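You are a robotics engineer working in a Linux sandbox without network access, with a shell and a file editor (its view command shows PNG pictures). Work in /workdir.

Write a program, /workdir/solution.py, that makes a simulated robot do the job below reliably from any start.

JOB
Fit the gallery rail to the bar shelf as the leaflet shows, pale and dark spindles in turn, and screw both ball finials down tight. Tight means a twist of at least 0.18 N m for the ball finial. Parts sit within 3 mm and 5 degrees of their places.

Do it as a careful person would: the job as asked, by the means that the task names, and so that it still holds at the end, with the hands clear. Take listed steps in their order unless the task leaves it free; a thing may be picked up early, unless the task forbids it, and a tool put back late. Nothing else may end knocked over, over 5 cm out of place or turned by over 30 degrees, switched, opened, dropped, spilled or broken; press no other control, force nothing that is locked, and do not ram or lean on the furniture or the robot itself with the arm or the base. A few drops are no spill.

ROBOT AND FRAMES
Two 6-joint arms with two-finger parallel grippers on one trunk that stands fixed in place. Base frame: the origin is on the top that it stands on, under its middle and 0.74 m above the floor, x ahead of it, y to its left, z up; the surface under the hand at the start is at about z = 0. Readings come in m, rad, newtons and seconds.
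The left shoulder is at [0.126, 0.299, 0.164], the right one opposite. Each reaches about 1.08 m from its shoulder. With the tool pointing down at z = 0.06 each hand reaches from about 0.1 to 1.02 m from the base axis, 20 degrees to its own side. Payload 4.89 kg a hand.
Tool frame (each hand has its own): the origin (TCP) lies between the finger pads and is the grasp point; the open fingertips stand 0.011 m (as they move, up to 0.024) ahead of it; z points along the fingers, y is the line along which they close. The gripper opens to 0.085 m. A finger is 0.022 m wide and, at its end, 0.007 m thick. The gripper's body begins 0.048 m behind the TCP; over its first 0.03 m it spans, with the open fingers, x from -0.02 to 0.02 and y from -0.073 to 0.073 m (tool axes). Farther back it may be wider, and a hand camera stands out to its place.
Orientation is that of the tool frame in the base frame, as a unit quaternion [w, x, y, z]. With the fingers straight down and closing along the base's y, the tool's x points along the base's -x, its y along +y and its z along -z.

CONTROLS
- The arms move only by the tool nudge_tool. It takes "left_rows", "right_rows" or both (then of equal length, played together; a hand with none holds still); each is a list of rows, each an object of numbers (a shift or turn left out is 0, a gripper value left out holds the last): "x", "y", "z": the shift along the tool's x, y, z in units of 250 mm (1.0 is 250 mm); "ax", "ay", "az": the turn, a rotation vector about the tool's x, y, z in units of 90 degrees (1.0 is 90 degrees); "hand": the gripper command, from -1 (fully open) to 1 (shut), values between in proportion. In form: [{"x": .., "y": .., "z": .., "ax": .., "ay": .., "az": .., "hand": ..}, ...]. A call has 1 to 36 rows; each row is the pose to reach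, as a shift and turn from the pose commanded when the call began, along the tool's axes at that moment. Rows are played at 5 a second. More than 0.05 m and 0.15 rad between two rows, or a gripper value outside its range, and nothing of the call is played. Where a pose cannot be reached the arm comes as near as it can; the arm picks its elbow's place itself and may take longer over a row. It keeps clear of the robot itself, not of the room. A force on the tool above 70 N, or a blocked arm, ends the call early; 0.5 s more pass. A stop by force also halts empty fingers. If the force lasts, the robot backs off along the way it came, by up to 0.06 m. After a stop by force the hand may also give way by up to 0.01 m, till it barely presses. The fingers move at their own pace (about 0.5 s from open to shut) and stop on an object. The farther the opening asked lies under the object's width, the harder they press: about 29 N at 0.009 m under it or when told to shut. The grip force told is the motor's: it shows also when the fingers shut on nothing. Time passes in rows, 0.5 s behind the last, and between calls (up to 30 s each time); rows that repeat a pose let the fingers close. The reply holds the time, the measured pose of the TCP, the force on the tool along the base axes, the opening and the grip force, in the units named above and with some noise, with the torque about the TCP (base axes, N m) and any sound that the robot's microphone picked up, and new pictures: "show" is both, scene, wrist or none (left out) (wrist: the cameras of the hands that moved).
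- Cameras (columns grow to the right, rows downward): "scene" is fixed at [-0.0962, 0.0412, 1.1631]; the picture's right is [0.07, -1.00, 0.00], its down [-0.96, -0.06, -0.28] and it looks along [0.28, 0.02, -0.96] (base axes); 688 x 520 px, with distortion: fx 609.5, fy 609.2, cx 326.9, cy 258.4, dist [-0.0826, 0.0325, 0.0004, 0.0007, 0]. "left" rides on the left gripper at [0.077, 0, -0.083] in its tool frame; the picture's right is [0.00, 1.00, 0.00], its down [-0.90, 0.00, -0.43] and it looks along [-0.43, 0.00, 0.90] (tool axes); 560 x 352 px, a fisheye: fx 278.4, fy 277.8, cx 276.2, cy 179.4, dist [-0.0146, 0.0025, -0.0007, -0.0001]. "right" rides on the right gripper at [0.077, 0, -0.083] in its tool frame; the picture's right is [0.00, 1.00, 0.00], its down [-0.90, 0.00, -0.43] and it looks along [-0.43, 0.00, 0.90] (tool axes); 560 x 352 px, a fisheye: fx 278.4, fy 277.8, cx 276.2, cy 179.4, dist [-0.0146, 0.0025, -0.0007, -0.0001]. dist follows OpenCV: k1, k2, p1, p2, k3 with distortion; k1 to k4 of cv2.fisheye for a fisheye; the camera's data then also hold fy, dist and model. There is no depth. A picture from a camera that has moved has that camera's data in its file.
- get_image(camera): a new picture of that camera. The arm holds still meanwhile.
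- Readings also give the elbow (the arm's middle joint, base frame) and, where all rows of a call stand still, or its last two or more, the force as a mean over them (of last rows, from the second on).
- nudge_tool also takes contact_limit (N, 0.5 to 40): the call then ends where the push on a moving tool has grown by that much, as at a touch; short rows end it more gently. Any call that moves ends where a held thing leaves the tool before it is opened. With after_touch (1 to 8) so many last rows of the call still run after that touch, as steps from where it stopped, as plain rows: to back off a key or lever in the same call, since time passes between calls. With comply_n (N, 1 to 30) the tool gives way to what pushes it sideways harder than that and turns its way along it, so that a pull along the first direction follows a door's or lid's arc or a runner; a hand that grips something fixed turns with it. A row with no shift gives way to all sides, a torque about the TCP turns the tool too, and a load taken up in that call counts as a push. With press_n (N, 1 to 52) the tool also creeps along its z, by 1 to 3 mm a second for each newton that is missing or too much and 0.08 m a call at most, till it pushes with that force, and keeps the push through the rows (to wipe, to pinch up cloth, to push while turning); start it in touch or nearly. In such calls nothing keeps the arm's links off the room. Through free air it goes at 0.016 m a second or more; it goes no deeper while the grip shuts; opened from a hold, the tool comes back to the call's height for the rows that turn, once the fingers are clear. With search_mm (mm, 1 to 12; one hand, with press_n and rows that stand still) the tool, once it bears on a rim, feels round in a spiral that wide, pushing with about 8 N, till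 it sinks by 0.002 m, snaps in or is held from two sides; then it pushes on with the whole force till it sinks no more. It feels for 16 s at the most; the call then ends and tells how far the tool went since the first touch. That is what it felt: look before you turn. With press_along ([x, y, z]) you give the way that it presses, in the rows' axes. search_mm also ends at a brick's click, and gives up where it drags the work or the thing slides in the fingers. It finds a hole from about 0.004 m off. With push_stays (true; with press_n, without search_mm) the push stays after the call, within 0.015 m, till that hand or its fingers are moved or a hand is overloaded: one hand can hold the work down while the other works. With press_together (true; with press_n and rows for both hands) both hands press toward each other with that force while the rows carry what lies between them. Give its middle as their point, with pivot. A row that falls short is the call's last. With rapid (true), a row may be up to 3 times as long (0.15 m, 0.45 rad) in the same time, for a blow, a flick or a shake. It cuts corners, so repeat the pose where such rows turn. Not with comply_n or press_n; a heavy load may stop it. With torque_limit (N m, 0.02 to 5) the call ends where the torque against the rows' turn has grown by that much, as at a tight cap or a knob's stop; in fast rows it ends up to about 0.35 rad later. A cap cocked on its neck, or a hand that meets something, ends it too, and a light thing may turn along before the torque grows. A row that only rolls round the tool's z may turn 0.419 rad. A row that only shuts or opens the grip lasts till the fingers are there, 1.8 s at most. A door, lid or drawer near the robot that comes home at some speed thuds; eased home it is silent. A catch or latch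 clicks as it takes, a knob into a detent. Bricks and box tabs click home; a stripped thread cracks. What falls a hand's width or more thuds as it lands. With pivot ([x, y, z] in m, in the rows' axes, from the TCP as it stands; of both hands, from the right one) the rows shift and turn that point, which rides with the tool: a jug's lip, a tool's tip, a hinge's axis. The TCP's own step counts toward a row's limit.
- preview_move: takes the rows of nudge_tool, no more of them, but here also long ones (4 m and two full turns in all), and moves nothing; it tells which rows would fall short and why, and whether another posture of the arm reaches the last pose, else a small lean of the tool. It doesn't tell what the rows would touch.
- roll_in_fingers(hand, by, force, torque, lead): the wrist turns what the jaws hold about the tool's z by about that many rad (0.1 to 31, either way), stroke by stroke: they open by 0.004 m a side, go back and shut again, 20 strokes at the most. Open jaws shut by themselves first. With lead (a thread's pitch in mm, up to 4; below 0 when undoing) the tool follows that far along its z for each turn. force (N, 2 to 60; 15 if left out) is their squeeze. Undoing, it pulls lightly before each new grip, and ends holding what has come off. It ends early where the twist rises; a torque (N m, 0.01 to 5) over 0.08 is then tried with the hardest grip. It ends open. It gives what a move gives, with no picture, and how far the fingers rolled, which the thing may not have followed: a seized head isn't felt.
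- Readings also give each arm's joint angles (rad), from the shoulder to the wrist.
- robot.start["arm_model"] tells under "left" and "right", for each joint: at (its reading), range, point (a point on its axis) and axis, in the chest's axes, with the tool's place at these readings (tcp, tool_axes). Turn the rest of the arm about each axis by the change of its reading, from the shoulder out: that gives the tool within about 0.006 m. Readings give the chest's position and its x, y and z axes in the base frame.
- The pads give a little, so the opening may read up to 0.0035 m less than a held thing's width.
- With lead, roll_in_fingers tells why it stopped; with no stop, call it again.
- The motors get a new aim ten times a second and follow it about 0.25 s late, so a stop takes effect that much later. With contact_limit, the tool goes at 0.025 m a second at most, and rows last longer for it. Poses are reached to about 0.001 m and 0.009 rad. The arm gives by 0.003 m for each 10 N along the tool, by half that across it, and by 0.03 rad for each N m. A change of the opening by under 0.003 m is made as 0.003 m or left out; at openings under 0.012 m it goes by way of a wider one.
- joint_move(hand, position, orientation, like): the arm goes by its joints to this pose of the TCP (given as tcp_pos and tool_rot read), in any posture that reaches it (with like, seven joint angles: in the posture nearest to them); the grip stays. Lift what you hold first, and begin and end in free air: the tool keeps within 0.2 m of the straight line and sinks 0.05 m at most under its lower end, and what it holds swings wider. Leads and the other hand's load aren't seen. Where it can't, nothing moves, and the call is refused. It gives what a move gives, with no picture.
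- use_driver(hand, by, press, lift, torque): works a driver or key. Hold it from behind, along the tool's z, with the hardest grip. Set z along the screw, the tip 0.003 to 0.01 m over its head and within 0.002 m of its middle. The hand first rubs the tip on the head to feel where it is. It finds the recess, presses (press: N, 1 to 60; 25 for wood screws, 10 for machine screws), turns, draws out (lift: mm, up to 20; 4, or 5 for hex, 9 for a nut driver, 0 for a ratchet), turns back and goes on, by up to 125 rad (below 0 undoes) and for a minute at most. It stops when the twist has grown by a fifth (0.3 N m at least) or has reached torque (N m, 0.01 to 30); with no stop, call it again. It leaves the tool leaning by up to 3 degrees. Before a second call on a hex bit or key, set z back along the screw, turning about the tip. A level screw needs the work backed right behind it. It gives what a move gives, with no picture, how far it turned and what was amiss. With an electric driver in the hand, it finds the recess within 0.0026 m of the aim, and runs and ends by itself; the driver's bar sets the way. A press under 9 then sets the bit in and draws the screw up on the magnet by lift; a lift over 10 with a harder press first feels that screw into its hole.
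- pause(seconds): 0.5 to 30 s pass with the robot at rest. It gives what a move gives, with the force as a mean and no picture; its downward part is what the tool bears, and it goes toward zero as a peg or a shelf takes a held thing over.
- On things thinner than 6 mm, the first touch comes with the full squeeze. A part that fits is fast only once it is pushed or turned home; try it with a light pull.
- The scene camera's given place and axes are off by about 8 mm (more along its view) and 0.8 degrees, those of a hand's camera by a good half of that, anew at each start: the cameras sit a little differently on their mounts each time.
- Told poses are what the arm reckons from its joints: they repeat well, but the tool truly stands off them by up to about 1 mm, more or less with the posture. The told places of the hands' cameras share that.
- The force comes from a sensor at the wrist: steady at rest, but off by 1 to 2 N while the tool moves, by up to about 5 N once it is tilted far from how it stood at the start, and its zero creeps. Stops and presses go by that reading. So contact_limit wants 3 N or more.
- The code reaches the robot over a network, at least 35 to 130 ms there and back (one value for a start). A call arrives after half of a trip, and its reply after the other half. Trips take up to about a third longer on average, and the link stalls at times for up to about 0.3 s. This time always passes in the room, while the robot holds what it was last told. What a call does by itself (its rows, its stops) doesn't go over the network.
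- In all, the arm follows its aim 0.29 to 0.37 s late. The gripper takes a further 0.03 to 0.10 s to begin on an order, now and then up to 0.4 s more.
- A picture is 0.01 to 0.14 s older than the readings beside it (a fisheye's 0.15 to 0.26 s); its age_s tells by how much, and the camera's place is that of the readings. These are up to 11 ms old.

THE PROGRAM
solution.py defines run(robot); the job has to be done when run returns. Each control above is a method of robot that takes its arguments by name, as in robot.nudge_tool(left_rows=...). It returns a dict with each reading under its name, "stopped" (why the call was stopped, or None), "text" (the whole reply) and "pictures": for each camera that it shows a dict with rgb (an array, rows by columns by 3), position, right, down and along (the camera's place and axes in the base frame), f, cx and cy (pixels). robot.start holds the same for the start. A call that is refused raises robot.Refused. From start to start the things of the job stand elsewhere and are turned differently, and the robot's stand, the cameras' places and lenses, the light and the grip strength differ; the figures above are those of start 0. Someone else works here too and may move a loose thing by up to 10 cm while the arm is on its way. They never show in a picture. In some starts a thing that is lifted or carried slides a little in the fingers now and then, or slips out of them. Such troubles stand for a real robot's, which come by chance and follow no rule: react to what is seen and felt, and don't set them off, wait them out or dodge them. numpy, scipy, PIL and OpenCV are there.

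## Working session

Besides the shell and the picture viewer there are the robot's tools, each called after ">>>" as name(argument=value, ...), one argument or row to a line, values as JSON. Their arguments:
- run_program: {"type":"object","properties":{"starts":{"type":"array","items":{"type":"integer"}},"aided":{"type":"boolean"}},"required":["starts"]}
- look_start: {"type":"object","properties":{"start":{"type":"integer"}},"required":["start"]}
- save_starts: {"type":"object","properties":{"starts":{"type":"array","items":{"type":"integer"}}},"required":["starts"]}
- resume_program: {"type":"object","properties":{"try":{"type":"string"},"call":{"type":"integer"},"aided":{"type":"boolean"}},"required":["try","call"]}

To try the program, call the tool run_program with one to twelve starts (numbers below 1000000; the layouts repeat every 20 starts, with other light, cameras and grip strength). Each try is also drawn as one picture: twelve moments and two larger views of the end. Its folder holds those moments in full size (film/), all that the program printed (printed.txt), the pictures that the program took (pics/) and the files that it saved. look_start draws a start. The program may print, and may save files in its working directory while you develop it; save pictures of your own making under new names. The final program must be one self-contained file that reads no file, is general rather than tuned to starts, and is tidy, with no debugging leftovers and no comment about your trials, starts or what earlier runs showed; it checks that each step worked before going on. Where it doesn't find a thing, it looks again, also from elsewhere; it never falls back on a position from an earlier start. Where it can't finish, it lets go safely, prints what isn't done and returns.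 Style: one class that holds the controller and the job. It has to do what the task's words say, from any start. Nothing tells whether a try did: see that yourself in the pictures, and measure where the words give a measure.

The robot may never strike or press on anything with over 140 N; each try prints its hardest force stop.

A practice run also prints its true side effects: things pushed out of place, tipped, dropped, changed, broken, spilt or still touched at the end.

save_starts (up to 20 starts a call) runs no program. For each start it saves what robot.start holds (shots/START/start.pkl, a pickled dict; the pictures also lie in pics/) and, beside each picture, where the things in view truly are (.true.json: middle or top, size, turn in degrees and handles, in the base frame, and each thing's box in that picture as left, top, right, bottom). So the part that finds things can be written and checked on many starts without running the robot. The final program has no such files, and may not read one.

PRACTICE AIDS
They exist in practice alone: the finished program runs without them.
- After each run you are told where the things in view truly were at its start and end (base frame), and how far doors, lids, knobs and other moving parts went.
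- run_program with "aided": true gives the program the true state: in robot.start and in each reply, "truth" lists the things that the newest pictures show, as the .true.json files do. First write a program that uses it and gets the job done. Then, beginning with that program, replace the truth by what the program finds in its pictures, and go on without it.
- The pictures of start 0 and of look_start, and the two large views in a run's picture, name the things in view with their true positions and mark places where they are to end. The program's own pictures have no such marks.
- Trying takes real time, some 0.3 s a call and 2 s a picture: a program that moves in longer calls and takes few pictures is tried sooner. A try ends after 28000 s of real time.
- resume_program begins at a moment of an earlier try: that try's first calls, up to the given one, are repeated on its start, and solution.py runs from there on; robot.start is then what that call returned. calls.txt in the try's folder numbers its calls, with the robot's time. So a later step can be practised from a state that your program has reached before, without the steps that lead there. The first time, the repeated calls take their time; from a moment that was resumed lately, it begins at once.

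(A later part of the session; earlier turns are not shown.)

```bash
cd /workdir && cat src/00_head.py src/10_geom.py src/12_fit.py src/14_parts.py
```

```text
"""Fits the gallery rail to the bar shelf: spindles, end posts, hand rail, ball finials.

Everything is found with the two hand cameras, which are first calibrated on the shelf's row of holes.
Lengths are in metres, angles in radians, places in the base frame.
"""
from functools import cache
from itertools import combinations, product
from types import SimpleNamespace

import cv2
import numpy as np
from scipy.ndimage import minimum_filter1d
from scipy.optimize import least_squares
from scipy.spatial import cKDTree
from scipy.spatial.transform import Rotation


class Item(SimpleNamespace):
    """A plain record that equals itself alone."""
    __eq__, __ne__, __hash__ = object.__eq__, object.__ne__, object.__hash__


class Setback(Exception):
    """A step that did not work out as things stood."""


X, Y, Z = np.eye(3)
DEG = np.pi / 180

# The robot.
SIDE = {'left': 1, 'right': -1}
OTHER = {'left': 'right', 'right': 'left'}
UPPER_ARM, FOREARM, WRIST_SHIFT, WRIST_LINK, TOOL_LENGTH = 0.425, 0.392, 0.134, 0.1, 0.242
JOINT_LOW = np.array([-0.9, -1.3, 0.3, -1.0, 0.4, -2.95])
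JOINT_HIGH = np.array([2.2, 1.7, 2.8, 4.6, 2.74, 2.95])
JOINT_COST = np.array([2.0, 2.0, 1.5, 1.0, 1.0, 0.8])
PARKED = np.array([1.05, -0.1, 0.4, 0.3, 1.571, 0.0])
FULL_OPENING, AMPLE_ROOM = 0.085, 0.018
POOR_WAY = 3.0

# The kit.
SHELF_TOP, HOLE_INSET = 0.034, 0.025
PITCH, HOLE_RADIUS = 0.042, 0.004
STUD_AT, STUD_TOP, STUD_RADIUS = 0.168, 0.119, 0.003
TENON, RAIL_TOP = 0.01, 0.074
TIGHT, JUST_TIGHT = 0.27, 0.22
LEAFLET_LEAN = 21 * DEG

# Turned parts have their axis along z: cylinders as (from, to, radius) up from the foot, balls as (height, radius).
# Boxes have their length along x. A part is pinched at `grip` over its middle, where it is `width` across, with the
# fingertips `depth` beyond that point; it comes to its seat from `rise` above.
SPINDLE = dict(length=0.083, width=0.0145, grip=0.024, depth=0.021, rise=0.04, balls=[], cylinders=np.array([
    (0, 83, 3.7), (10, 16, 8.5), (10, 70, 5.6), (21, 47, 7), (25, 39, 8.7), (61, 70, 7)]) / 1000)
PALE = Item(name='pale spindle', material='pale', **SPINDLE)
DARK = Item(name='dark spindle', material='dark', **SPINDLE)
POST = Item(name='end post', material='wood', length=0.06, width=0.022, grip=0.019, depth=0.018, rise=0.11, balls=[],
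            cylinders=np.array([(0, 14, 11), (0, 60, 10), (46, 60, 11)]) / 1000)
FINIAL = Item(name='ball finial', material='brass', length=0.034, width=0.027, grip=0.0035, depth=0.011, rise=0.035,
              balls=[(0.0205, 0.0135)], cylinders=np.array([(0, 14, 10)]) / 1000)
RAIL = Item(name='hand rail', material='wood', length=0.38, width=0.024, grip=0.0, depth=0.007, rise=0.055,
            half=np.array([0.19, 0.012, 0.007]))
RAIL_ON_EDGE = Item(name='hand rail', material='wood', length=0.38, width=0.014, grip=0.007, depth=0.005, rise=0.055,
                    half=np.array([0.19, 0.007, 0.012]))
SHELF = Item(name='bar shelf', material='wood', length=0.39, half=np.array([0.195, 0.08, 0.017]))

# The leaflet's steps: each part, its place along the row of holes, and the height of its middle over the shelf.
STEPS = ([(PALE, k * PITCH, 0.0315) for k in (-3, -1, 1, 3)] + [(DARK, k * PITCH, 0.0315) for k in (-2, 0, 2)]
         + [(POST, k * STUD_AT, 0.03) for k in (-1, 1)] + [(RAIL, 0, 0.067)]
         + [(FINIAL, k * STUD_AT, 0.091) for k in (-1, 1)])

# The clear middle of the bench, and the corners of the space in which parts are carried.
OPEN_BENCH = np.array([0.4, 0.1, 0.0])
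CARRY_WITHIN = np.array([(0.14, -0.33, 0.0), (0.52, 0.42, 0.21)])

# The bench in stretches: the hand that pictures each, its middle, half its width, and the camera's places.
STRETCHES = [
    ('left', (0.23, -0.28), 0.22, [(0.23, -0.2, 0.33), (0.33, -0.08, 0.3), (0.16, -0.08, 0.28)]),
    ('right', (0.32, 0.38), 0.22, [(0.24, 0.27, 0.3), (0.42, 0.38, 0.27), (0.36, 0.22, 0.31), (0.27, 0.33, 0.28)]),
    ('right', (0.15, 0.04), 0.24, [(0.14, 0.12, 0.33), (0.2, -0.04, 0.33), (0.3, 0.06, 0.3)]),
    ('right', (0.46, 0.14), 0.22, [(0.46, 0.22, 0.33), (0.42, 0.04, 0.35), (0.33, 0.14, 0.3)]),
    ('right', (0.5, 0.42), 0.2, [(0.42, 0.38, 0.27), (0.5, 0.28, 0.3), (0.36, 0.25, 0.3)]),
]

# Colours as log(red / green), log(green / blue) and log(green), less those of the shelf's wood:
# material, mean, spread, and how closely the first two go together.
COLOURS = [
    ('table', (-0.035, -0.19, -0.5), (0.025, 0.035, 0.45), 0.5),
    ('table', (-0.012, -0.17, -1.15), (0.028, 0.045, 0.35), 0.85),
    ('wood', (0.03, 0.0, -0.25), (0.035, 0.06, 0.5), 0.8),
    ('pale', (-0.15, -0.2, -0.45), (0.025, 0.035, 0.4), 0.7),
    ('dark', (0.03, -0.18, -1.45), (0.065, 0.06, 0.28), 0.8),
    ('dark', (0.045, -0.195, -1.0), (0.045, 0.06, 0.3), 0.9),
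    ('dark', (-0.11, -0.3, -0.85), (0.035, 0.035, 0.35), 0.7),
    ('grey', (-0.275, -0.37, -0.1), (0.025, 0.03, 0.45), 0.4),
    ('black', (-0.27, -0.39, -1.4), (0.05, 0.06, 0.4), 0.4),
    ('black', (-0.14, -0.3, -1.75), (0.05, 0.055, 0.25), 0.7),
    ('mat', (-0.475, -0.26, -0.5), (0.04, 0.04, 0.5), 0.0),
    ('cloth', (-0.085, 0.47, -0.1), (0.018, 0.13, 0.35), 0.4),
    ('brass', (0.02, 0.45, -0.5), (0.045, 0.13, 0.4), 0.5),
    ('brass', (-0.14, 0.2, 0.3), (0.06, 0.11, 0.25), 0.85),
]

# ---------------------------------------------------------------- geometry

def unit(v):
    v = np.asarray(v, float)
    return v / np.maximum(np.linalg.norm(v, axis=-1, keepdims=True), 1e-12)


def turn(rotvec):
    return Rotation.from_rotvec(rotvec).as_matrix()


def turn_of(matrix):
    return Rotation.from_matrix(matrix).as_rotvec()


def heading(angle):
    return np.array([np.cos(angle), np.sin(angle), 0.0])


def frame(z, x):
    """Axes (as columns) with this z, and x as near to the given one as it can be."""
    z = unit(z)
    x = unit(x - z * (x * z).sum(-1, keepdims=True))
    return np.stack([x, np.cross(z, x), z], -1)


def angle_between(a, b):
    return np.arccos(np.clip(np.dot(unit(a), unit(b)), -1, 1))


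def box(centre, axes, size):
    return Item(centre=np.asarray(centre, float), axes=axes, half=np.asarray(size) / 2, radius=0.0)


def rod(a, b, radius):
    """A rod with round ends, as a box of no width with a radius."""
    a, b = np.asarray(a, float), np.asarray(b, float)
    along = b - a + 1e-9 * Z
    return Item(centre=(a + b) / 2, axes=frame(along, np.array([0.6, 0.7, 0.1])),
                half=Z * np.linalg.norm(along) / 2, radius=radius)


def distance_to(solid, points):
    over = np.abs((points - solid.centre) @ solid.axes) - solid.half
    x, y, z = np.moveaxis(over, -1, 0)
    outside = np.sqrt(np.maximum(x, 0) ** 2 + np.maximum(y, 0) ** 2 + np.maximum(z, 0) ** 2)
    return outside + np.minimum(np.maximum(np.maximum(x, y), z), 0) - solid.radius


def finger_reach(opening):
    """How far the fingertips stand ahead of the TCP."""
    return np.sqrt(0.057 ** 2 - (opening / 2 - 0.006) ** 2) - 0.0328


@cache
def hand_balls(opening):
    """The fingers, then the gripper's body and its camera, as rows of (x, y, z, radius) in the tool frame."""
    tip, half = finger_reach(opening), opening / 2
    fingers, body = [], [(0.085, 0, -0.095, 0.028), (0.05, 0, -0.115, 0.022)]
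    for s in (1, -1):
        fingers += [(x, s * (half + 0.0035), tip - back, 0.0035)
                    for x in (-0.0078, 0, 0.0078) for back in (0.003, 0.01, 0.018, 0.026)]
        fingers += [(x, s * (half + 0.009), tip - back, 0.008) for x in (-0.005, 0.005) for back in (0.028, 0.04)]
        knuckle, root = np.array([half + 0.011, tip - 0.048]), np.array([0.047 + 0.3 * half, -0.058])
        for t in (0, 0.5, 1):
            y, z = knuckle + t * (root - knuckle)
            body += [(x, s * y, z, 0.012) for x in (-0.007, 0.007)]
        body += [(0, s * 0.042, -0.075, 0.022), (0, s * 0.015, -0.068, 0.021)]
    body += [(0, 0, z, 0.04) for z in (-0.095, -0.12, -0.145)]
    return np.array(fingers), np.array(body)


# ---------------------------------------------------------------- pictures

def project(view, points):
    """Pixels (column, row) of points in a fisheye picture."""
    c = (np.asarray(points) - view.eye) @ view.axes
    r = np.hypot(c[..., 0], c[..., 1]) + 1e-12
    t = np.arctan2(r, c[..., 2])
    bent = t * (1 + np.polyval(np.append(view.dist[::-1], 0), np.minimum(t * t, 2)))
    return c[..., :2] * (bent / r)[..., None] * view.focus + view.middle


def rays(view, pixels):
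    flat = (np.asarray(pixels, float) - view.middle) / view.focus
    bent = np.linalg.norm(flat, axis=-1, keepdims=True) + 1e-12
    t = bent
    for _ in range(4):
        t = bent / (1 + np.polyval(np.append(view.dist[::-1], 0), t * t))
    return np.concatenate([flat * np.sin(t) / bent, np.cos(t)], -1) @ view.axes.T


def on_level(view, pixels, z):
    ray = rays(view, pixels)
    return view.eye + ray * ((z - view.eye[2]) / np.minimum(ray[..., 2:], -1e-3))


def sample(image, pixels, how=cv2.INTER_LINEAR):
    """An image's values at pixels of any shape; zero outside the image."""
    flat = pixels.reshape(-1, 2).astype(np.float32)
    grid = np.vstack([flat, np.zeros((-len(flat) % 256 or 256, 2), np.float32)]).reshape(-1, 256, 2)
    values = cv2.remap(image, grid, None, how).reshape((-1,) + image.shape[2:])
    return values[:len(flat)].reshape(pixels.shape[:-1] + image.shape[2:])


def level_grid(xs, ys, z, step):
    x, y = np.meshgrid(np.arange(*xs, step), np.arange(*ys, step), indexing='ij')
    return np.stack([x, y, np.full_like(x, z)], -1)


def patches(view, grid):
    """The picture laid out on a grid of points, and where it has anything to show."""
    pixels = project(view, grid)
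    return sample(view.rgb, pixels), sample(view.free, pixels) > 0.99


def ring(radius, count):
    angles = np.arange(count) * 2 * np.pi / count
    return radius * np.column_stack([np.cos(angles), np.sin(angles), np.zeros(count)])


def dark_spots(view, grid, radius):
    """Where a level grid of 1 mm shows holes: spots much darker than all of a ring round them."""
    rgb, seen = patches(view, grid)
    red = cv2.GaussianBlur(rgb[..., 0], (0, 0), 1.2) + 4
    size = round(radius * 1000)
    rim = cv2.circle(np.zeros((2 * size + 1,) * 2, np.uint8), (size, size), size, 1)
    depth = cv2.GaussianBlur(np.maximum(1 - red / cv2.erode(red * seen + 1, rim), 0), (0, 0), 1)
    return grid[(depth > 0.25) & (depth == cv2.dilate(depth, np.ones((11, 11))))]


def rows_of_holes(spots, count):
    """(middle, direction) of each straight row of so many spots, one pitch apart."""
    rows, tree = [], cKDTree(spots)
    for a, b in combinations(spots, 2):
        if abs(np.linalg.norm(b - a) / (PITCH * (count - 1)) - 1) < 0.05:
            misses, nearest = tree.query(np.linspace(a, b, count))
            if misses.max() < 0.003:
                rows.append((spots[nearest].mean(0), unit(b - a)))
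    return rows


def edge_marks(view, points, outward, reach, strength):
    """Looks across a level outline for its edge: the pixels found, the ways looked, and how clear each edge is."""
    pixels = project(view, points)
    across = unit(project(view, points + 1e-4 * np.cross(Z, outward)) - pixels) @ np.array([[0, 1], [-1, 0]])
    steps = np.arange(-reach - 1.5, reach + 1.6, 0.5)
    lines = pixels[:, None] + across[:, None] * steps[:, None]
    colours = sample(view.rgb, lines)
    score = strength(colours[:, :-4], colours[:, 4:])
    steps = steps[2:-2]
    best = np.argmax(score[:, 1:-1] * (1 - 0.3 * (steps[1:-1] / reach) ** 2), 1) + 1
    before, peak, after = (score[np.arange(len(score)), best + k] for k in (-1, 0, 1))
    shift = steps[best] + np.clip(0.25 * (before - after) / np.minimum(before - 2 * peak + after, -1e-6), -0.5, 0.5)
    seen = sample(view.free, lines).min(1) > 0.99
    return pixels + across * shift[:, None], across, np.clip(peak, 0, 1) * seen


def fit_outline(views, outline, spread, reaches, strength, start=None):
    """Fits parameters, each zero within its spread, so that outline(parameters, view) lies on the pictures' edges.

    The outline gives the view to use, points, their outward directions and weights. Returns the parameters and the
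    share of the outline that lies on a clear edge.
    """
    found = np.zeros(len(spread)) if start is None else start / spread
    for reach in reaches:
        marks = []
        for view in views:
            view, points, outward, weights = outline(found * spread, view)
            pixels, across, clear = edge_marks(view, points, outward, reach, strength)
            marks.append((pixels, across, clear * weights, weights * (sample(view.free, pixels) > 0.99)))

        def misses(scaled):
            outlines = (outline(scaled * spread, view) for view in views)
            return np.concatenate([((project(view, points) - pixels) * across).sum(1)
                                   for (view, points, *_), (pixels, across, *_) in zip(outlines, marks)])

        clear = np.concatenate([mark[2] for mark in marks])
        for _ in range(3):
            miss = misses(found)
            slopes = np.column_stack([misses(found + 1e-3 * step) - miss for step in np.eye(len(found))]) / 1e-3
            weights = clear / (1 + (miss / max(reach / 3, 0.6)) ** 2)
            found = found - np.linalg.solve(slopes.T @ (slopes * weights[:, None]) + np.eye(len(found)),
                                            slopes.T @ (miss * weights) + found)
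    on_edge = np.minimum(2 * clear, 1) * (np.abs(misses(found)) < 1)
    return found * spread, on_edge.sum() / max(sum(mark[3].sum() for mark in marks), 1)


def darker_inside(inner, outer):
    return 2 * (outer[..., 0] - inner[..., 0]) / (outer[..., 0].max(1, keepdims=True) + 10)


def materials(rgb, wood):
    """For each material, how likely each pixel is to show it."""
    smooth = cv2.GaussianBlur(rgb, (0, 0), 0.6) + 6
    red, green, blue = np.moveaxis(np.log(smooth / (wood + 6).astype(np.float32)), -1, 0)
    grain = (1.2 / smooth[..., 1]) ** 2
    odds = {'other': np.full_like(green, 1.0)}
    for name, mean, spread, together in COLOURS:
        a, b, c = red - green - mean[0], green - blue - mean[1], green - mean[2]
        aa, bb, ab = spread[0] ** 2 + grain, spread[1] ** 2 + grain, together * spread[0] * spread[1]
        size = aa * bb - ab ** 2
        far = (a * a * bb - 2 * a * b * ab + b * b * aa) / size + (c / spread[2]) ** 2
        odds[name] = odds.get(name, 0) + (1 + far / 8) ** -5.5 / (np.sqrt(size) * spread[2])
    total = sum(odds.values())
    return {name: value / total for name, value in odds.items()}


def part_at(kind, middle, axes):
    return Item(kind=kind, middle=middle, axes=axes)


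def upright(axis):
    """Axes for a turned part with this axis."""
    return frame(axis, np.array([0.6, 0.7, 0.1]))


def tilt_of(axes):
    return np.arccos(np.clip(axes[2, 2], -1, 1))


def inside(kind, middles, axes, eye, sight):
    """How far each line of sight passes inside a part's outline, for rows of its middles and axes."""
    if hasattr(kind, 'half'):
        local = sight @ axes
        moment = np.abs(np.cross(np.einsum('ni,nij->nj', eye - middles, axes)[:, None], local))
        span = np.abs(local) @ np.abs(np.cross(np.eye(3), kind.half))
        return ((span - moment) / np.sqrt(np.maximum(1 - local ** 2, 1e-6))).min(-1)
    to, axes, sight = (np.float32(v) for v in (middles - axes[..., 2] * kind.length / 2 - eye, axes[..., 2], sight))
    cosine, reach = axes @ sight.T, to @ sight.T
    sine = np.sqrt(np.maximum(1 - cosine ** 2, 1e-5))
    along = (reach * cosine - (to * axes).sum(1)[:, None]) / sine
    across = np.sqrt(np.maximum((to ** 2).sum(1)[:, None] - reach ** 2 - along ** 2, 0))
    depth = np.full_like(across, -1)
    for low, high, radius in kind.cylinders.tolist():
        cap = np.abs(cosine) * np.sqrt(np.maximum(radius ** 2 - across ** 2, 0))
        past = np.maximum(low * sine - along, along - high * sine)
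        depth = np.maximum(depth, np.minimum(radius - across, cap - past))
    for height, radius in kind.balls:
        depth = np.maximum(depth, radius - np.hypot(across, along - height * sine))
    return depth


def inside_part(part, eye, sight):
    return inside(part.kind, part.middle[None], part.axes[None], eye, sight)[0]


def lowest(kind, axes):
    """How far a part with these axes reaches below its middle."""
    if hasattr(kind, 'half'):
        return np.abs(axes[..., 2, :]) @ kind.half
    up, level = axes[..., 2, 2], np.hypot(axes[..., 0, 2], axes[..., 1, 2])
    drops = [radius * level - (height - kind.length / 2) * up for *ends, radius in kind.cylinders for height in ends]
    return np.max(drops + [radius - (height - kind.length / 2) * up for height, radius in kind.balls], 0)


def evidence(view, part, margin, step, known, anyhow=False):
    """Lines of sight, this far apart, in and round a part's outline: how much each shows its material, and counts.

    Known parts that hide it, or that are of the same material, say nothing. With anyhow, it may be turned any way.
    """
    to, radius = part.middle - view.eye, part.kind.length * 0.6 + margin
    offsets = level_grid((-radius, radius), (-radius, radius), 0, step).reshape(-1, 3)
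    sight = unit(to + offsets[np.linalg.norm(offsets, axis=1) < radius] @ frame(to, view.axes[:, 0]).T)
    if not anyhow:
        sight = sight[inside_part(part, view.eye, sight) > -margin]
    pixels = project(view, view.eye + sight)
    share, counts = sample(view.shares[part.kind.material], pixels), sample(view.free, pixels) > 0.99
    for other in known:
        hides = other.kind is not SHELF and np.linalg.norm(other.middle - view.eye) < np.linalg.norm(to)
        mute = (hides & (share < 0.5)) | ((other.kind.material == part.kind.material) & (share > 0.3))
        if np.any(mute):
            counts &= ~(mute & (inside_part(other, view.eye, sight) > -0.0012))
    return Item(eye=view.eye, sight=sight[counts], share=share[counts], step=step)


def soft(depth, blur):
    return 0.5 + 0.5 * np.tanh(depth / blur)


def settle(part, samples, blurs, free=(1,) * 6):
    """Moves a part till its outline covers what the pictures show of its material.

    Free tells which of the shifts along its axes and the turns about them may change.
    """
    kind, middle, axes = part.kind, part.middle, part.axes
    levers = np.array([0.012, 0.19, 0.19]) if kind is RAIL else np.full(3, kind.length / 2)
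    probes = np.vstack([np.zeros(6), np.diag(free)]) * 1e-4
    swings = turn(probes[:, 3:] / levers)
    for blur in blurs:
        normal, pull = np.eye(6) * 0.5, np.zeros(6)
        for seen in samples:
            cover = soft(inside(kind, middle + probes[:, :3] @ axes.T, axes @ swings, seen.eye, seen.sight), blur)
            slopes = (cover[1:] - cover[0]) * 1e4 * seen.step
            normal += slopes @ slopes.T
            pull += slopes @ (seen.share - cover[0]) * seen.step * 1000
        step = np.clip(np.linalg.solve(normal, pull), -3, 3) / 1000
        middle, axes = middle + axes @ step[:3], axes @ turn(step[3:] / levers)
    return part_at(kind, middle, axes)


def gain(parts, samples, blur):
    """How well each of these poses of a part explains the pictures: the area of its material covered, less the rest."""
    middles, axes = np.array([part.middle for part in parts]), np.array([part.axes for part in parts])
    return sum(soft(inside(parts[0].kind, middles, axes, seen.eye, seen.sight), blur) @ (2 * seen.share - 1)
               * seen.step ** 2 for seen in samples)


def match(part, samples):
    """The share of a part's outline that its material fills, less what spills over: 1 at best."""
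    filled = room = 0
    for seen in samples:
        depth = inside_part(part, seen.eye, seen.sight)
        filled += seen.share[depth > 0.001].sum() - seen.share[(depth < -0.0015) & (depth > -0.005)].sum()
        room += np.sum(depth > 0.001)
    return filled / (room + 100)


def standing(kind, near):
    """Guesses for a turned part that stands close by a point."""
    span = (-0.3 * kind.length, 0.31 * kind.length)
    feet = np.vstack([level_grid(span, span, height, kind.length / 10).reshape(-1, 3) for height in (0, 0.01)])
    return [part_at(kind, near * [1, 1, 0] + foot + kind.length / 2 * Z, np.eye(3)) for foot in feet]


def any_way_round(kind, near):
    """Guesses for a turned part at a point, pointing all ways."""
    guesses = []
    for tilt, count in ((0, 1), (30, 6), (60, 9), (90, 16), (120, 9), (150, 6), (180, 1)):
        for yaw, slide in product(np.arange(count) * 2 * np.pi / count, (-0.25, 0, 0.25)):
            axes = upright(heading(yaw) * np.sin(tilt * DEG) + Z * np.cos(tilt * DEG))
            middle = near + slide * kind.length * axes[:, 2]
            guesses.append(part_at(kind, np.append(middle[:2], max(middle[2], lowest(kind, axes))), axes))
    return guesses


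def fit_part(guesses, views, known):
    """The pose of a part that best explains the pictures, from the best few of some guesses, with its match."""
    kind = guesses[0].kind
    centre = part_at(kind, np.mean([guess.middle for guess in guesses], 0), guesses[0].axes)
    step = np.clip(kind.length / 28, 0.0012, 0.003)
    coarse = [evidence(view, centre, 0.02, step, known, kind is not RAIL) for view in views]
    tried = []
    for i in np.argsort(-gain(guesses, coarse, 0.002)):
        if len(tried) < 5 and all(guesses[i].axes[:, 2] @ other.axes[:, 2] < 0.85 for other in tried):
            tried.append(guesses[i])
    tried = [settle(part, coarse, [0.003] * 4 + [0.0015] * 4) for part in tried]
    if kind is not RAIL and kind is not POST:
        tried += [settle(part_at(kind, part.middle, part.axes * [1, -1, -1]), coarse, [0.0015] * 4) for part in tried]
    best = tried[np.argmax(gain(tried, coarse, 0.001))]
    fine = [evidence(view, best, 0.008, 0.0015 if kind is RAIL else 0.0008, known) for view in views]
    best = settle(best, fine, [0.001] * 4 + [0.0006] * 4)
    best = squared_up(best, fine)
    best.match = match(best, fine)
    return kind is RAIL and by_its_holes(best, views) or best


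def by_its_holes(rail, views):
    """A rail that lies on a broad face, measured by the holes in the upper one; None if they do not show there."""
    along = rail.axes[:, 0]
    axes = frame(np.cross(along, np.cross(Z, along)), along)
    grid = rail.middle + level_grid((-0.24, 0.24), (-0.03, 0.03), RAIL.half[2], 0.001) @ axes.T
    spots = [dark_spots(view, grid, 0.007) for view in views]
    numbers = [np.round((found - rail.middle) @ along / PITCH) for found in spots]

    def moved(p):
        return part_at(RAIL, rail.middle + axes @ p[:3] / 1000, axes @ turn(np.append(0, p[3:]) / 200))

    def holes(p, view, number):
        part = moved(p)
        return project(view, part.middle + (np.outer(number * PITCH, X) + RAIL.half[2] * Z) @ part.axes.T)

    def misses(p):
        return [holes(p, view, number) - project(view, found) for view, number, found in zip(views, numbers, spots)]

    p = np.zeros(5)
    for loss in ('soft_l1', 'cauchy'):
        p = least_squares(lambda p: np.append(np.vstack(misses(p)), 0.03 * p), p, loss=loss).x
    seen = [number[np.linalg.norm(miss, axis=1) < 1.5] for number, miss in zip(numbers, misses(p))]
    if sum(len(number) > 3 for number in seen) < 2:
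        return None
    seen, rail = np.concatenate(seen), moved(p)
    rail.middle += (max(seen.max() - 4, 0) + min(seen.min() + 4, 0)) * PITCH * rail.axes[:, 0]
    rail.match = len(seen) / sum(sample(view.free, holes(p, view, np.arange(-4, 5))).sum() for view in views)
    return rail if rail.match > 0.7 else None


def squared_up(part, samples):
    """A part that nearly stands upright does so exactly, and a rail that nearly lies on a face lies flat on it."""
    kind, axes = part.kind, part.axes
    if kind is RAIL:
        roll = np.arctan2(axes[2, 1], axes[2, 2])
        quarters = np.round(roll / (np.pi / 2))
        if abs(roll - quarters * np.pi / 2) < 30 * DEG:
            axes = axes @ turn((quarters * np.pi / 2 - roll) * X)
        axes = axes @ turn(-np.pi * (quarters // 2) * X)
        return settle(part_at(kind, part.middle, axes), samples, [0.0006] * 3, (1, 1, 1, 0, 1, 1))
    if axes[2, 2] < (0 if kind is POST else -1 if kind is FINIAL else -0.8):
        axes = axes * [1, -1, -1]
    if tilt_of(axes) < (18 if kind is FINIAL else 8) * DEG:
        axes = np.eye(3)
    return settle(part_at(kind, part.middle, axes), samples, [0.0006] * 3, (1, 1, 1, 0, 0, 0))


def best_patch(level, grid, template, yaws):
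    """Where a map on a level grid best shows a pattern, given as weights over (along, across): (score, place, axes)."""
    step = grid[1, 0, 0] - grid[0, 0, 0]
    span = (-step * (0.23 // step), 0.23)
    offsets = level_grid(span, span, 0, step)
    best = (-np.inf,)
    for yaw in yaws:
        axes = turn(yaw * Z)
        weights = np.float32(template(offsets @ axes[:, 0], offsets @ axes[:, 1]))
        weights /= np.where(weights > 0, weights[weights > 0].sum(), -weights[weights < 0].sum())
        score = cv2.filter2D(np.float32(level), -1, weights, borderType=cv2.BORDER_CONSTANT)
        if score.max() > best[0]:
            best = (score.max(), grid.reshape(-1, 3)[score.argmax()], axes)
    return best


def outlined(half, border=0.012):
    """The pattern of a rectangle against its surroundings."""
    def template(along, across):
        out = np.maximum(np.abs(along) - half[0], np.abs(across) - half[1])
        return (out < 0) * 2.0 - (out < border)
    return template


def solid_of(part):
    if hasattr(part.kind, 'half'):
        return box(part.middle, part.axes, 2 * part.kind.half)
    radius = max([*part.kind.cylinders[:, 2], *(radius for _, radius in part.kind.balls)])
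    end = part.axes[:, 2] * (part.kind.length / 2 - radius * 0.7)
    return rod(part.middle - end, part.middle + end, radius)


def balls_of(part):
    """A part as rows of (x, y, z, radius)."""
    solid = solid_of(part)
    long = np.argmax(solid.half)
    radius = solid.radius + np.sort(solid.half)[1]
    stops = np.linspace(-1, 1, int(solid.half[long] / 0.007) + 2) * solid.half[long]
    return np.column_stack([solid.centre + stops[:, None] * solid.axes[:, long], np.full(len(stops), radius)])


def spins_of(part):
    """All the ways to give the axes of a part as it lies."""
    if hasattr(part.kind, 'half'):
        return [part_at(part.kind, part.middle, part.axes * [k, k, 1]) for k in (1, -1)]
    axes = frame(part.axes[:, 2], Z + 1e-3 * X)
    return [part_at(part.kind, part.middle, spun) for spun in axes @ turn(np.arange(0, 360, 15)[:, None] * DEG * Z)]


def tool_for(part, hold):
    """The tool's pose with a part in this pose, where hold is the part's pose in the tool frame."""
    axes = part.axes @ hold.axes.T
    return part.middle - axes @ hold.middle, axes


def carried(hold, place, axes):
    return part_at(hold.kind, place + axes @ hold.middle, axes @ hold.axes)


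def hold_of(part, place, axes):
    return part_at(part.kind, (part.middle - place) @ axes, axes.T @ part.axes)


def pinched(part, lean, shallow=0.0):
    """How to hold a part with the tool leaning so from its z: deep in the fingers, but with them off its ground."""
    kind = part.kind
    axes = (turn(lean * Y) * [-1, 1, -1]).T
    down = -(part.axes @ axes.T)[2]
    corner = 0.011 * np.clip(down[0] / 0.3, -1, 1)
    drop = kind.depth * down[2] + 0.011 * abs(down[0]) + (kind.width / 2 + 0.012) * abs(down[1])
    room = lowest(kind, part.axes) + kind.grip * part.axes[2, 2] - 0.0025
    outward = np.clip((drop - room) / (kind.depth * down[2] + corner * down[0]), shallow, 0.8)
    pad = np.array([outward * corner, 0, finger_reach(kind.width) - kind.depth * (1 - outward)])
    return part_at(kind, pad - kind.grip * axes[:, 2], axes)


def graspable(part):
    """A part as it is to be gripped: a rail that stands on its narrow side is gripped across its thickness."""
    if part.kind is RAIL and abs(part.axes[2, 1]) > abs(part.axes[2, 2]):
        return part_at(RAIL_ON_EDGE, part.middle, part.axes @ turn(-np.sign(part.axes[2, 1]) * np.pi / 2 * X))
    return part


def resting(kind, spot, how):
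    """Poses in which a part can be left at a spot: 1 ready to be fitted, 2 lying, 3 leaning so far that it sinks down."""
    if hasattr(kind, 'half'):
        rolls = () if how > 1 else (0,) if kind is RAIL else (-48, 48)
        turns = [frame(Z, Y) @ turn(roll * DEG * X) for roll in rolls]
    elif how == 1:
        turns = [np.eye(3)] * (kind in (POST, FINIAL))
    else:
        tilt = (55 if how == 3 else 81 if kind is FINIAL else 90) * DEG
        turns = [turn(yaw * DEG * Z) @ turn(tilt * Y) for yaw in (90, 270, 135, 225, 45, 315, 180, 0)]
    return [part_at(kind, np.append(spot[:2], lowest(kind, axes)), axes) for axes in turns]


def slant_cost(axes):
    """What it costs that the tool slants from pointing straight down."""
    slant = np.pi - tilt_of(axes)
    return 0.5 * slant * (1 + slant)
```

```bash
cd /workdir && cat src/20_class.py
```

```text
class GalleryRailFitter:

    def __init__(self, robot):
        self.robot = robot
        self.state = dict(robot.start)
        self.random = np.random.default_rng(0)
        self.aim = {hand: self.pose(hand) for hand in SIDE}
        self.opening = dict.fromkeys(SIDE, FULL_OPENING)
        self.load = dict.fromkeys(SIDE)
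        self.shoulder, self.told_mount = {}, {}
        for hand in SIDE:
            self.shoulder[hand] = np.add(self.state['chest position'], self.state['arm_model'][hand]['point'][0])
            eye, axes = self.told_camera(self.state['pictures'][hand])
            place, tool = self.pose(hand)
            self.told_mount[hand] = (tool.T @ (eye - place), tool.T @ axes)
        self.mount = dict(self.told_mount)
        self.wood, self.shelf, self.shelf_level = {}, None, {}
        self.seats = [Item(kind=kind, along=along, up=up, filled=False, done=False, proud=0, tries=0)
                      for kind, along, up in STEPS]
        self.loose, self.clutter, self.blocked = [], cKDTree(np.zeros((0, 3))), []
        self.hand, self.stretch, self.set_aside = 'left', 0, None
        self.set_up_room()

    # ------------------------------------------------------------ readings

    def call(self, control, **arguments):
        try:
            reply = getattr(self.robot, control)(**arguments)
        except self.robot.Refused as refusal:
            raise Setback(f'{control} was refused: {refusal}') from refusal
        self.state.update(reply)
        return reply

    def pose(self, hand):
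        w, x, y, z = self.state[hand + '_tool_rot']
        return np.array(self.state[hand + '_tcp_pos']), Rotation.from_quat([x, y, z, w]).as_matrix()

    def joints(self, hand):
        return np.delete(self.state[hand + '_joint angles'], 2)

    def force(self, hand):
        return np.array(self.state[hand + '_contact_force'])

    def width(self, hand):
        return self.state[hand + '_gripper_width']

    # ------------------------------------------------------------ the arms' shape

    def chain(self, hand, joints):
        """Joint places, link directions and the tool's pose, for one posture or for rows of them."""
        s, q = SIDE[hand], np.asarray(joints)[..., None]
        ahead = np.cos(q[..., 0, :]) * X - s * np.sin(q[..., 0, :]) * Y
        inward = -s * np.cross(Z, ahead)
        upper, fore, drop = (np.sin(t) * ahead + np.cos(t) * Z for t in
                             (q[..., 1, :], q[..., 1, :] + q[..., 2, :], q[..., 1, :] + q[..., 2, :] - q[..., 3, :]))
        link = -s * np.cross(inward, drop)
        elbow = self.shoulder[hand] + UPPER_ARM * upper
        wrist = elbow + FOREARM * fore
        centre = wrist + WRIST_SHIFT * inward + WRIST_LINK * link
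        z = inward * np.cos(q[..., 4, :]) - drop * np.sin(q[..., 4, :])
        x = s * np.cross(z, link) * np.sin(q[..., 5, :]) - link * np.cos(q[..., 5, :])
        return Item(inward=inward, link=link, elbow=elbow, wrist=wrist, centre=centre,
                    place=centre + TOOL_LENGTH * z, axes=np.stack([x, np.cross(z, x), z], -1))

    def postures(self, hand, places, axes):
        """The elbow-up joint angles for rows of tool poses, and which of these can be reached."""
        s, z = SIDE[hand], axes[..., 2]
        d = places - TOOL_LENGTH * z - self.shoulder[hand]
        span = np.hypot(d[..., 0], d[..., 1])
        bearing = np.arctan2(d[..., 1], d[..., 0]) + s * np.arcsin(np.minimum(WRIST_SHIFT / span, 1))
        ahead = np.cos(bearing)[..., None] * X + np.sin(bearing)[..., None] * Y
        pitch = np.arctan2(-(z * ahead).sum(-1), -z[..., 2])
        link = np.cos(pitch)[..., None] * ahead - np.sin(pitch)[..., None] * Z
        out, up = ((d - WRIST_LINK * link) * ahead).sum(-1), (d - WRIST_LINK * link)[..., 2]
        cosine = np.clip((out ** 2 + up ** 2 - UPPER_ARM ** 2 - FOREARM ** 2) / (2 * UPPER_ARM * FOREARM), -1, 1)
        elbow = np.arccos(cosine)
        lift = np.arctan2(out, up) - np.arctan2(FOREARM * np.sin(elbow), UPPER_ARM + FOREARM * cosine)
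        q = np.stack([-s * bearing, lift, elbow, lift + elbow - pitch, np.arccos(-s * np.cross(ahead, z)[..., 2]),
                      s * np.arctan2(-(link * axes[..., 1]).sum(-1), -(link * axes[..., 0]).sum(-1))], -1)
        return q, np.all((q > JOINT_LOW) & (q < JOINT_HIGH), -1) & (span > WRIST_SHIFT + 0.03)

    def arm_rods(self, hand, c):
        """The links as (start, end, radius): shoulder, upper arm, elbow, forearm and the wrist's three."""
        top, i, z = self.shoulder[hand], c.inward, c.axes[..., 2]
        return [(top + 0.038 * i, top + 0.158 * i, 0.06), (top + 0.138 * i, c.elbow + 0.138 * i, 0.052),
                (c.elbow + 0.02 * i, c.elbow + 0.15 * i, 0.058), (c.elbow + 0.007 * i, c.wrist + 0.007 * i, 0.04),
                (c.wrist - 0.013 * i, c.wrist + 0.127 * i, 0.042),
                (c.centre - 0.12 * c.link, c.centre, 0.042), (c.centre - 0.02 * z, c.centre + 0.07 * z, 0.042)]

    def arm_solids(self, hand, posture):
        c = self.chain(hand, posture)
        camera = hand_balls(FULL_OPENING)[1][0, :3]
        return ([rod(*link) for link in self.arm_rods(hand, c)]
                + [rod(c.centre, c.place - 0.04 * c.axes[:, 2], 0.075), rod(c.centre, c.place + c.axes @ camera, 0.035)])

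    # ------------------------------------------------------------ finding a way

    def set_up_room(self):
        """The bounds that the arms keep to, the robot's own parts, and room for what is not yet seen."""
        self.bounds = [box([1.17, 0, 0], np.eye(3), [1, 3, 3]), box([0, 1.11, 0], np.eye(3), [3, 1, 3]),
                       box([0, -1.07, 0], np.eye(3), [3, 1, 3])]
        self.bases = {hand: rod(top * [1, 1, 0], top, 0.068) for hand, top in self.shoulder.items()}
        self.mast = [rod([0, 0, 0], [0, 0, 0.05], 0.052), box([0, 0, 0.08], np.eye(3), [0.14, 0.1, 0.04]),
                     rod([0, 0, 0.1], [-0.15, 0, 0.8], 0.03), rod([-0.15, -0.05, 0.85], [-0.15, 0.05, 0.85], 0.09)]
        self.idle = {hand: self.arm_solids(hand, PARKED) for hand in SIDE}
        self.leaflet = box([0.59, -0.3, 0.135], np.eye(3), [0.42, 0.56, 0.27])
        self.unseen = [box([0.3, 0.1, 0.06], np.eye(3), [0.4, 1.0, 0.12])]

    def known(self, but=None):
        """The shelf, the parts fitted to it and the loose parts."""
        if self.shelf is None:
            return []
        fitted = [self.seated(seat) for seat in self.seats if seat.filled and seat is not but]
        return [self.shelf_body()] + fitted + [part for part in self.loose if part is not but]

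    def obstacles(self, but=None):
        solids = [self.leaflet] + self.unseen + [solid_of(part) for part in self.known(but)]
        for along in (-STUD_AT, STUD_AT) if self.shelf else ():
            if getattr(but, 'along', None) != along:
                top = self.on_shelf(self.shelf, along, 0, STUD_TOP - SHELF_TOP - STUD_RADIUS)
                solids.append(rod(top * [1, 1, 0], top, STUD_RADIUS))
        return solids

    def clearance(self, hand, postures, opening=None, but=None, moving=False):
        """For each posture, the room left beyond the safety margins.

        On the move, the hand and its load keep wider of things, take nothing between the open fingers, and stay above
        all that may lie about on the bench.
        """
        c = self.chain(hand, np.atleast_2d(postures))
        opening = self.opening[hand] if opening is None else opening
        fingers, body = hand_balls(opening)
        local = np.vstack([fingers, body + [0, 0, 0, 0.003]])
        if moving:
            jaws = [(0, side * opening / 4, finger_reach(0) - 0.01, 0.011) for side in (-1, 0, 1)]
            local = np.vstack([local, balls_of(self.load[hand]) if self.load[hand] else jaws]) + [0, 0, 0, 0.008]
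        points, radii = [c.place[:, None] + local[:, :3] @ c.axes.transpose(0, 2, 1)], [local[:, 3]]
        links = self.arm_rods(hand, c)
        for (a, b, radius), count in zip(links, (5, 9, 4, 11, 5, 4, 3)):
            points.append(a[:, None] + (b - a)[:, None] * np.linspace(0, 1, count)[:, None])
            radii.append(np.full(count, radius + 0.005))
        tool, tool_radii = points[0][:, len(fingers):], radii[0][len(fingers):]
        points, radii = np.concatenate(points, 1), np.concatenate(radii)
        room = (points[..., 2] - radii).min(1) - 0.04 * moving
        room = np.minimum(room + 0.01 * (room > 0), AMPLE_ROOM)
        own = self.mast + [self.bases[OTHER[hand]]] + self.idle[OTHER[hand]]
        low, high = (points - radii[:, None]).min(1), (points + radii[:, None]).max(1)
        # The robot keeps wide of itself: room from its own parts counts for less.
        for solids, margin, worth in ((self.bounds + self.obstacles(but), 0, 1), (own, 0.012, 0.3)):
            for solid in solids:
                size = np.abs(solid.axes) @ solid.half + solid.radius + margin + AMPLE_ROOM / worth
                near = np.all((low < solid.centre + size) & (high > solid.centre - size), 1) & (room > -0.03)
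                if near.any():
                    gap = (distance_to(solid, points[near]) - radii).min(1) - margin
                    room[near] = np.minimum(room[near], np.minimum(gap, gap * worth))
        room = np.minimum(room, (distance_to(self.bases[hand], tool) - tool_radii).min(1) - 0.015)
        for a, b, radius in links[:5]:
            along = (b - a)[:, None]
            t = np.clip(((tool - a[:, None]) * along).sum(-1) / (along ** 2).sum(-1), 0, 1)
            gap = np.linalg.norm(tool - a[:, None] - t[..., None] * along, axis=-1) - tool_radii - radius
            room = np.minimum(room, gap.min(1) - 0.017)
        return room

    def route(self, hand, start, goal):
        """A clear way between two postures, as a dense list of postures: straight if it can be, else by detours.

        A part is carried low and well within the bench where that is possible, so that it comes to no harm if it slips.
        """
        def leg(a, b):
            return np.linspace(a, b, int(np.abs((b - a) * JOINT_COST).max() / 0.04) + 2)

        def room(postures):
            return self.clearance(hand, postures, moving=True)

        def straying(postures):
            places = self.chain(hand, postures).place
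            return np.maximum(low - places, places - high).max(-1) * (self.load[hand] is not None)

        def clear(a, b):
            # The margin may be short at the two ends, as long as it grows on the way.
            way = leg(a, b)
            need = np.min([np.minimum(margin + 0.0125 * (np.abs((way - end) * JOINT_COST).max(1) - 0.12), 0)
                           for end, margin in zip((start, goal), margins)], 0)
            return all(np.all(room(way[::stride]) >= need[::stride]) for stride in (5, 1))

        def steps_from(posture, toward):
            """A few postures to go on to: the hand straight up, low on its way, or its joints turned a little."""
            here, there = self.chain(hand, posture), self.chain(hand, toward)
            raised, reached = self.postures(hand, here.place + np.outer((0.05, 0.12), Z), np.array([here.axes] * 2))
            places = here.place + (there.place - here.place) * self.random.random((30, 1))
            places = np.column_stack([self.random.normal(places[:, :2], 0.06), self.random.uniform(0.13, 0.24, 30)])
            axes = self.chain(hand, posture + (toward - posture) * self.random.random((30, 1))).axes
            between, within = self.postures(hand, places, axes)
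            near = posture + self.random.normal(0, 0.45, (40, 6)) / JOINT_COST
            near = near[np.all((near > JOINT_LOW) & (near < JOINT_HIGH), 1)]
            near = near[self.chain(hand, near).place[:, 2] > min(here.place[2], 0.2)]
            for steps in (raised[reached], between[within], near):
                steps = steps[straying(steps) <= slack]
                yield from (step for step in steps[room(steps) > 0][:3] if clear(posture, step)) if len(steps) else ()

        def length(way):
            return np.abs(np.diff(way, axis=0) * JOINT_COST).max(1).sum()

        margins, ends = room([start, goal]), self.chain(hand, np.array([start, goal])).place
        low, high = np.vstack([ends - 0.03, CARRY_WITHIN[0]]).min(0), np.vstack([ends + 0.03, CARRY_WITHIN[1]]).max(0)
        ways, plans = ([[start]], [[goal]]), [(0, 0, [start], [goal])]
        for slack in np.maximum(np.arange(-6, 34) * 0.012, 0):
            for plan in sorted((plan for plan in plans if plan[1] <= slack), key=lambda plan: plan[0])[:12]:
                plans = [other for other in plans if other is not plan]
                way = plan[2] + plan[3][::-1]
                if clear(plan[2][-1], plan[3][-1]) and straying(leg(plan[2][-1], plan[3][-1])).max() <= slack + 0.02:
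                    return np.vstack([leg(a, b) for a, b in zip(way, way[1:])])
            for side, toward in zip(ways, (goal, start)):
                way = side[self.random.integers(len(side))]
                fresh = [way + [step] for step in steps_from(way[-1], toward)]
                pairs = product(fresh, ways[1]) if side is ways[0] else product(ways[0], fresh)
                plans += [(length(first + last[::-1]), 0, first, last) for first, last in pairs]
                side += fresh
        return None

    def effort(self, hand, posture):
        return np.abs((posture - self.joints(hand)) * JOINT_COST).max(-1)

    # ------------------------------------------------------------ moving

    def play(self, hand, poses, opening=None, **options):
        """Plays tool poses as rows. Returns why the robot stopped, or None."""
        if opening is not None:
            self.opening[hand] = opening
        for first in range(0, len(poses), 36):
            place, axes = self.aim[hand]
            rows = []
            for to_place, to_axes in poses[first:first + 36]:
                values = (*(axes.T @ (to_place - place) / 0.25), *(turn_of(axes.T @ to_axes) / (np.pi / 2)))
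                rows.append(dict(zip(('x', 'y', 'z', 'ax', 'ay', 'az'), map(float, values))))
                if opening is not None:
                    rows[-1]['hand'] = float(1 - 2 * opening / FULL_OPENING)
            stopped = self.call('nudge_tool', **{hand + '_rows': rows}, **options)['stopped']
            self.aim[hand] = (to_place, to_axes)
            if stopped or 'press_n' in options or self.is_off(hand, to_place, to_axes):
                self.aim[hand] = self.pose(hand)
            if stopped:
                return stopped
        return None

    def is_off(self, hand, place, axes, shift=0.003, angle=0.02):
        at, tool = self.pose(hand)
        return np.linalg.norm(at - place) > shift or np.linalg.norm(turn_of(tool.T @ axes)) > angle

    def straight(self, hand, place, axes=None, step=0.03, start=None):
        """Poses on a straight line from the present aim."""
        from_place, from_axes = start or self.aim[hand]
        spin = np.zeros(3) if axes is None else turn_of(from_axes.T @ axes)
        count = int(max(np.linalg.norm(place - from_place) / step, np.linalg.norm(spin) / 0.12)) + 1
        return [(from_place + (place - from_place) * t, from_axes @ turn(spin * t))
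                for t in np.linspace(0, 1, count + 1)[1:]]

    def slide(self, hand, place, axes=None, step=0.03, **options):
        return self.play(hand, self.straight(hand, place, axes, step), **options)

    def shift(self, hand, shifts, **options):
        """Plays shifts, along the base's axes, from the pose that was last commanded."""
        place, axes = self.aim[hand]
        return self.play(hand, [(place + shift, axes) for shift in shifts], **options)

    def travel(self, hand, posture, settle=0, opening=None):
        """Goes to a posture by a clear way, with the other arm parked. Tells whether it got there."""
        if posture is not PARKED:
            self.park(OTHER[hand])
            self.hand = hand
        if opening is not None:
            self.opening[hand] = max(opening, self.opening[hand])
        way = self.route(hand, self.joints(hand), posture)
        if way is None:
            return False
        c = self.chain(hand, way)
        # The joints lag unevenly, so the arm goes slowly wherever it passes near something.
        room = minimum_filter1d(self.clearance(hand, way, moving=True), 9)
        pace = np.interp(room, (0.004, AMPLE_ROOM), (0.35, 0.75 if self.load[hand] else 1))
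        poses, last = [], 0
        for i in range(2, len(way)):
            stride = max(np.linalg.norm(c.place[i] - c.place[last]) / 0.042, np.abs(way[i] - way[last]).max() / 0.2,
                         np.linalg.norm(turn_of(c.axes[last].T @ c.axes[i])) / 0.135)
            if stride > pace[i] and last < i - 1:
                last = i - 1
                poses.append((c.place[last], c.axes[last]))
        poses += [(c.place[-1], c.axes[-1])] * (1 + settle)
        stopped = self.play(hand, poses, opening)
        if stopped:
            raise Setback(f'the {hand} arm was stopped on its way: {stopped}')
        return not self.is_off(hand, *poses[-1], 0.006, 0.04)

    def grip(self, hand, opening):
        self.play(hand, [self.aim[hand]], opening)

    def park(self, hand):
        if np.abs(self.joints(hand) - PARKED).max() > 0.1 and not self.travel(hand, PARKED):
            raise Setback(f'the {hand} arm could not be parked')

    def raise_arms(self):
        """Lifts both hands from wherever they start and draws each to its own side."""
        for hand in sorted(SIDE, key=lambda h: SIDE[h] * self.pose(h)[0][1], reverse=True):
            place, axes = self.pose(hand)
            above = np.array([place[0], min(place[1], 0.5), 0.4])
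            self.play(hand, self.straight(hand, above)
                      + self.straight(hand, np.array([0.4, 0.27 * SIDE[hand], 0.45]), None, 0.04, (above, axes)))
        self.idle['left'] = self.arm_solids('left', self.joints('left'))
        self.park('right')
        self.idle['left'] = self.arm_solids('left', PARKED)

    # ------------------------------------------------------------ cameras

    @staticmethod
    def told_camera(picture):
        axes = np.column_stack([picture[name] for name in ('right', 'down', 'along')])
        return np.array(picture['position']), Rotation.from_matrix(axes).as_matrix()

    def shoot(self, hand):
        return self.view_of(hand, self.call('get_image', camera=hand)['pictures'][hand], self.width(hand))

    def view_of(self, hand, picture, opening):
        """A picture with its camera's data, the tool's pose and the pixels that the fingers leave free."""
        eye, axes = self.told_camera(picture)
        tool = axes @ self.told_mount[hand][1].T
        view = Item(hand=hand, place=eye - tool @ self.told_mount[hand][0], tool=tool,
                    rgb=picture['rgb'].astype(np.float32), dist=np.array(picture['dist']),
                    focus=np.array([picture['f'], picture['fy']]), middle=np.array([picture['cx'], picture['cy']]))
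        self.mount_view(view)
        free = np.zeros(view.rgb.shape[:2], np.uint8)
        cv2.circle(free, view.middle.astype(int), int(1.02 * view.focus[0]), 1, -1)
        fingers, body = hand_balls(opening)
        for ball in np.vstack([fingers, body[2:-3]]):
            centre = view.place + tool @ ball[:3]
            size = view.focus[0] * (ball[3] + 0.003) / np.linalg.norm(centre - view.eye)
            cv2.circle(free, project(view, centre).astype(int), int(size) + 1, 0, -1)
        view.free = free.astype(np.float32)
        if hand in self.wood:
            view.shares = materials(view.rgb, self.wood[hand])
        return view

    def mount_view(self, view, mount=None):
        offset, axes = mount or self.mount[view.hand]
        view.eye, view.axes = view.place + view.tool @ offset, view.tool @ axes
        return view

    def viewpoints(self, hand, target, eyes, downs):
        """The eyes, of these, from which the camera can picture the target, and the postures that go with them."""
        offset, mount = self.mount[hand]
        eyes, downs = map(np.array, zip(*product(eyes, downs)))
        axes = frame(target - eyes, np.cross(downs, target - eyes)) @ turn(-0.17 * X) @ mount.T
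        postures, good = self.postures(hand, eyes - axes @ offset, axes)
        good[good] = self.clearance(hand, postures[good], self.looking_opening(hand), moving=True) > 0.002
        return eyes[good], postures[good]

    def looking_opening(self, hand):
        return None if self.load[hand] else FULL_OPENING

    def picture_from(self, hand, postures):
        for posture in postures[:4]:
            if self.travel(hand, posture, 2, self.looking_opening(hand)):
                return [self.shoot(hand)]
        return []

    def look(self, hand, target, eye, downs):
        """A list of one picture of the target, from this place or the nearest that the camera can get to."""
        eyes = [eye + up * Z + aside * heading(a) for up in (0, 0.04, 0.09) for aside, a in
                [(0, 0)] + list(product((0.04, 0.09), np.arange(4) * np.pi / 2))]
        eyes, postures = self.viewpoints(hand, target, eyes, downs)
        order = np.argsort(np.linalg.norm(eyes - eye, axis=1) + 0.01 * self.effort(hand, postures))
        return self.picture_from(hand, postures[order])

    def look_round(self, hand, target, distance, count, but=None):
        """Pictures of a target from directions well apart, in which nothing stands before it."""
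        around = [heading(a * DEG) for a in range(0, 360, 30)]
        eyes = [target + distance * far * (np.cos(lean) * Z + np.sin(lean) * out)
                for far, lean in ((1, 0.35), (1, 0.7), (1.4, 0.6)) for out in around]
        solids = self.obstacles(but)[1:] + self.mast + list(self.bases.values())
        solids = [solid for solid in solids if distance_to(solid, target) > 0]
        eyes, postures = self.viewpoints(hand, target, eyes, around)
        lines = target + unit(eyes - target)[:, None] * np.arange(0.02, 0.1, 0.01)[:, None]
        gaps = np.min([distance_to(solid, lines).min(1) for solid in solids], 0)
        merit = 40 * np.minimum(gaps, 0.014) - np.linalg.norm(eyes - target, axis=1) / distance * 0.6
        views = []
        for _ in range(count):
            apart = np.min([np.arccos(np.clip(unit(eyes - target) @ unit(view.eye - target), -1, 1)) for view in views]
                           + [1 - 0.3 * unit(eyes - target)[:, 2] ** 2 * (not views)], 0)
            views += self.picture_from(hand, postures[np.argsort(0.12 * self.effort(hand, postures) - apart - merit)])
        return views
```

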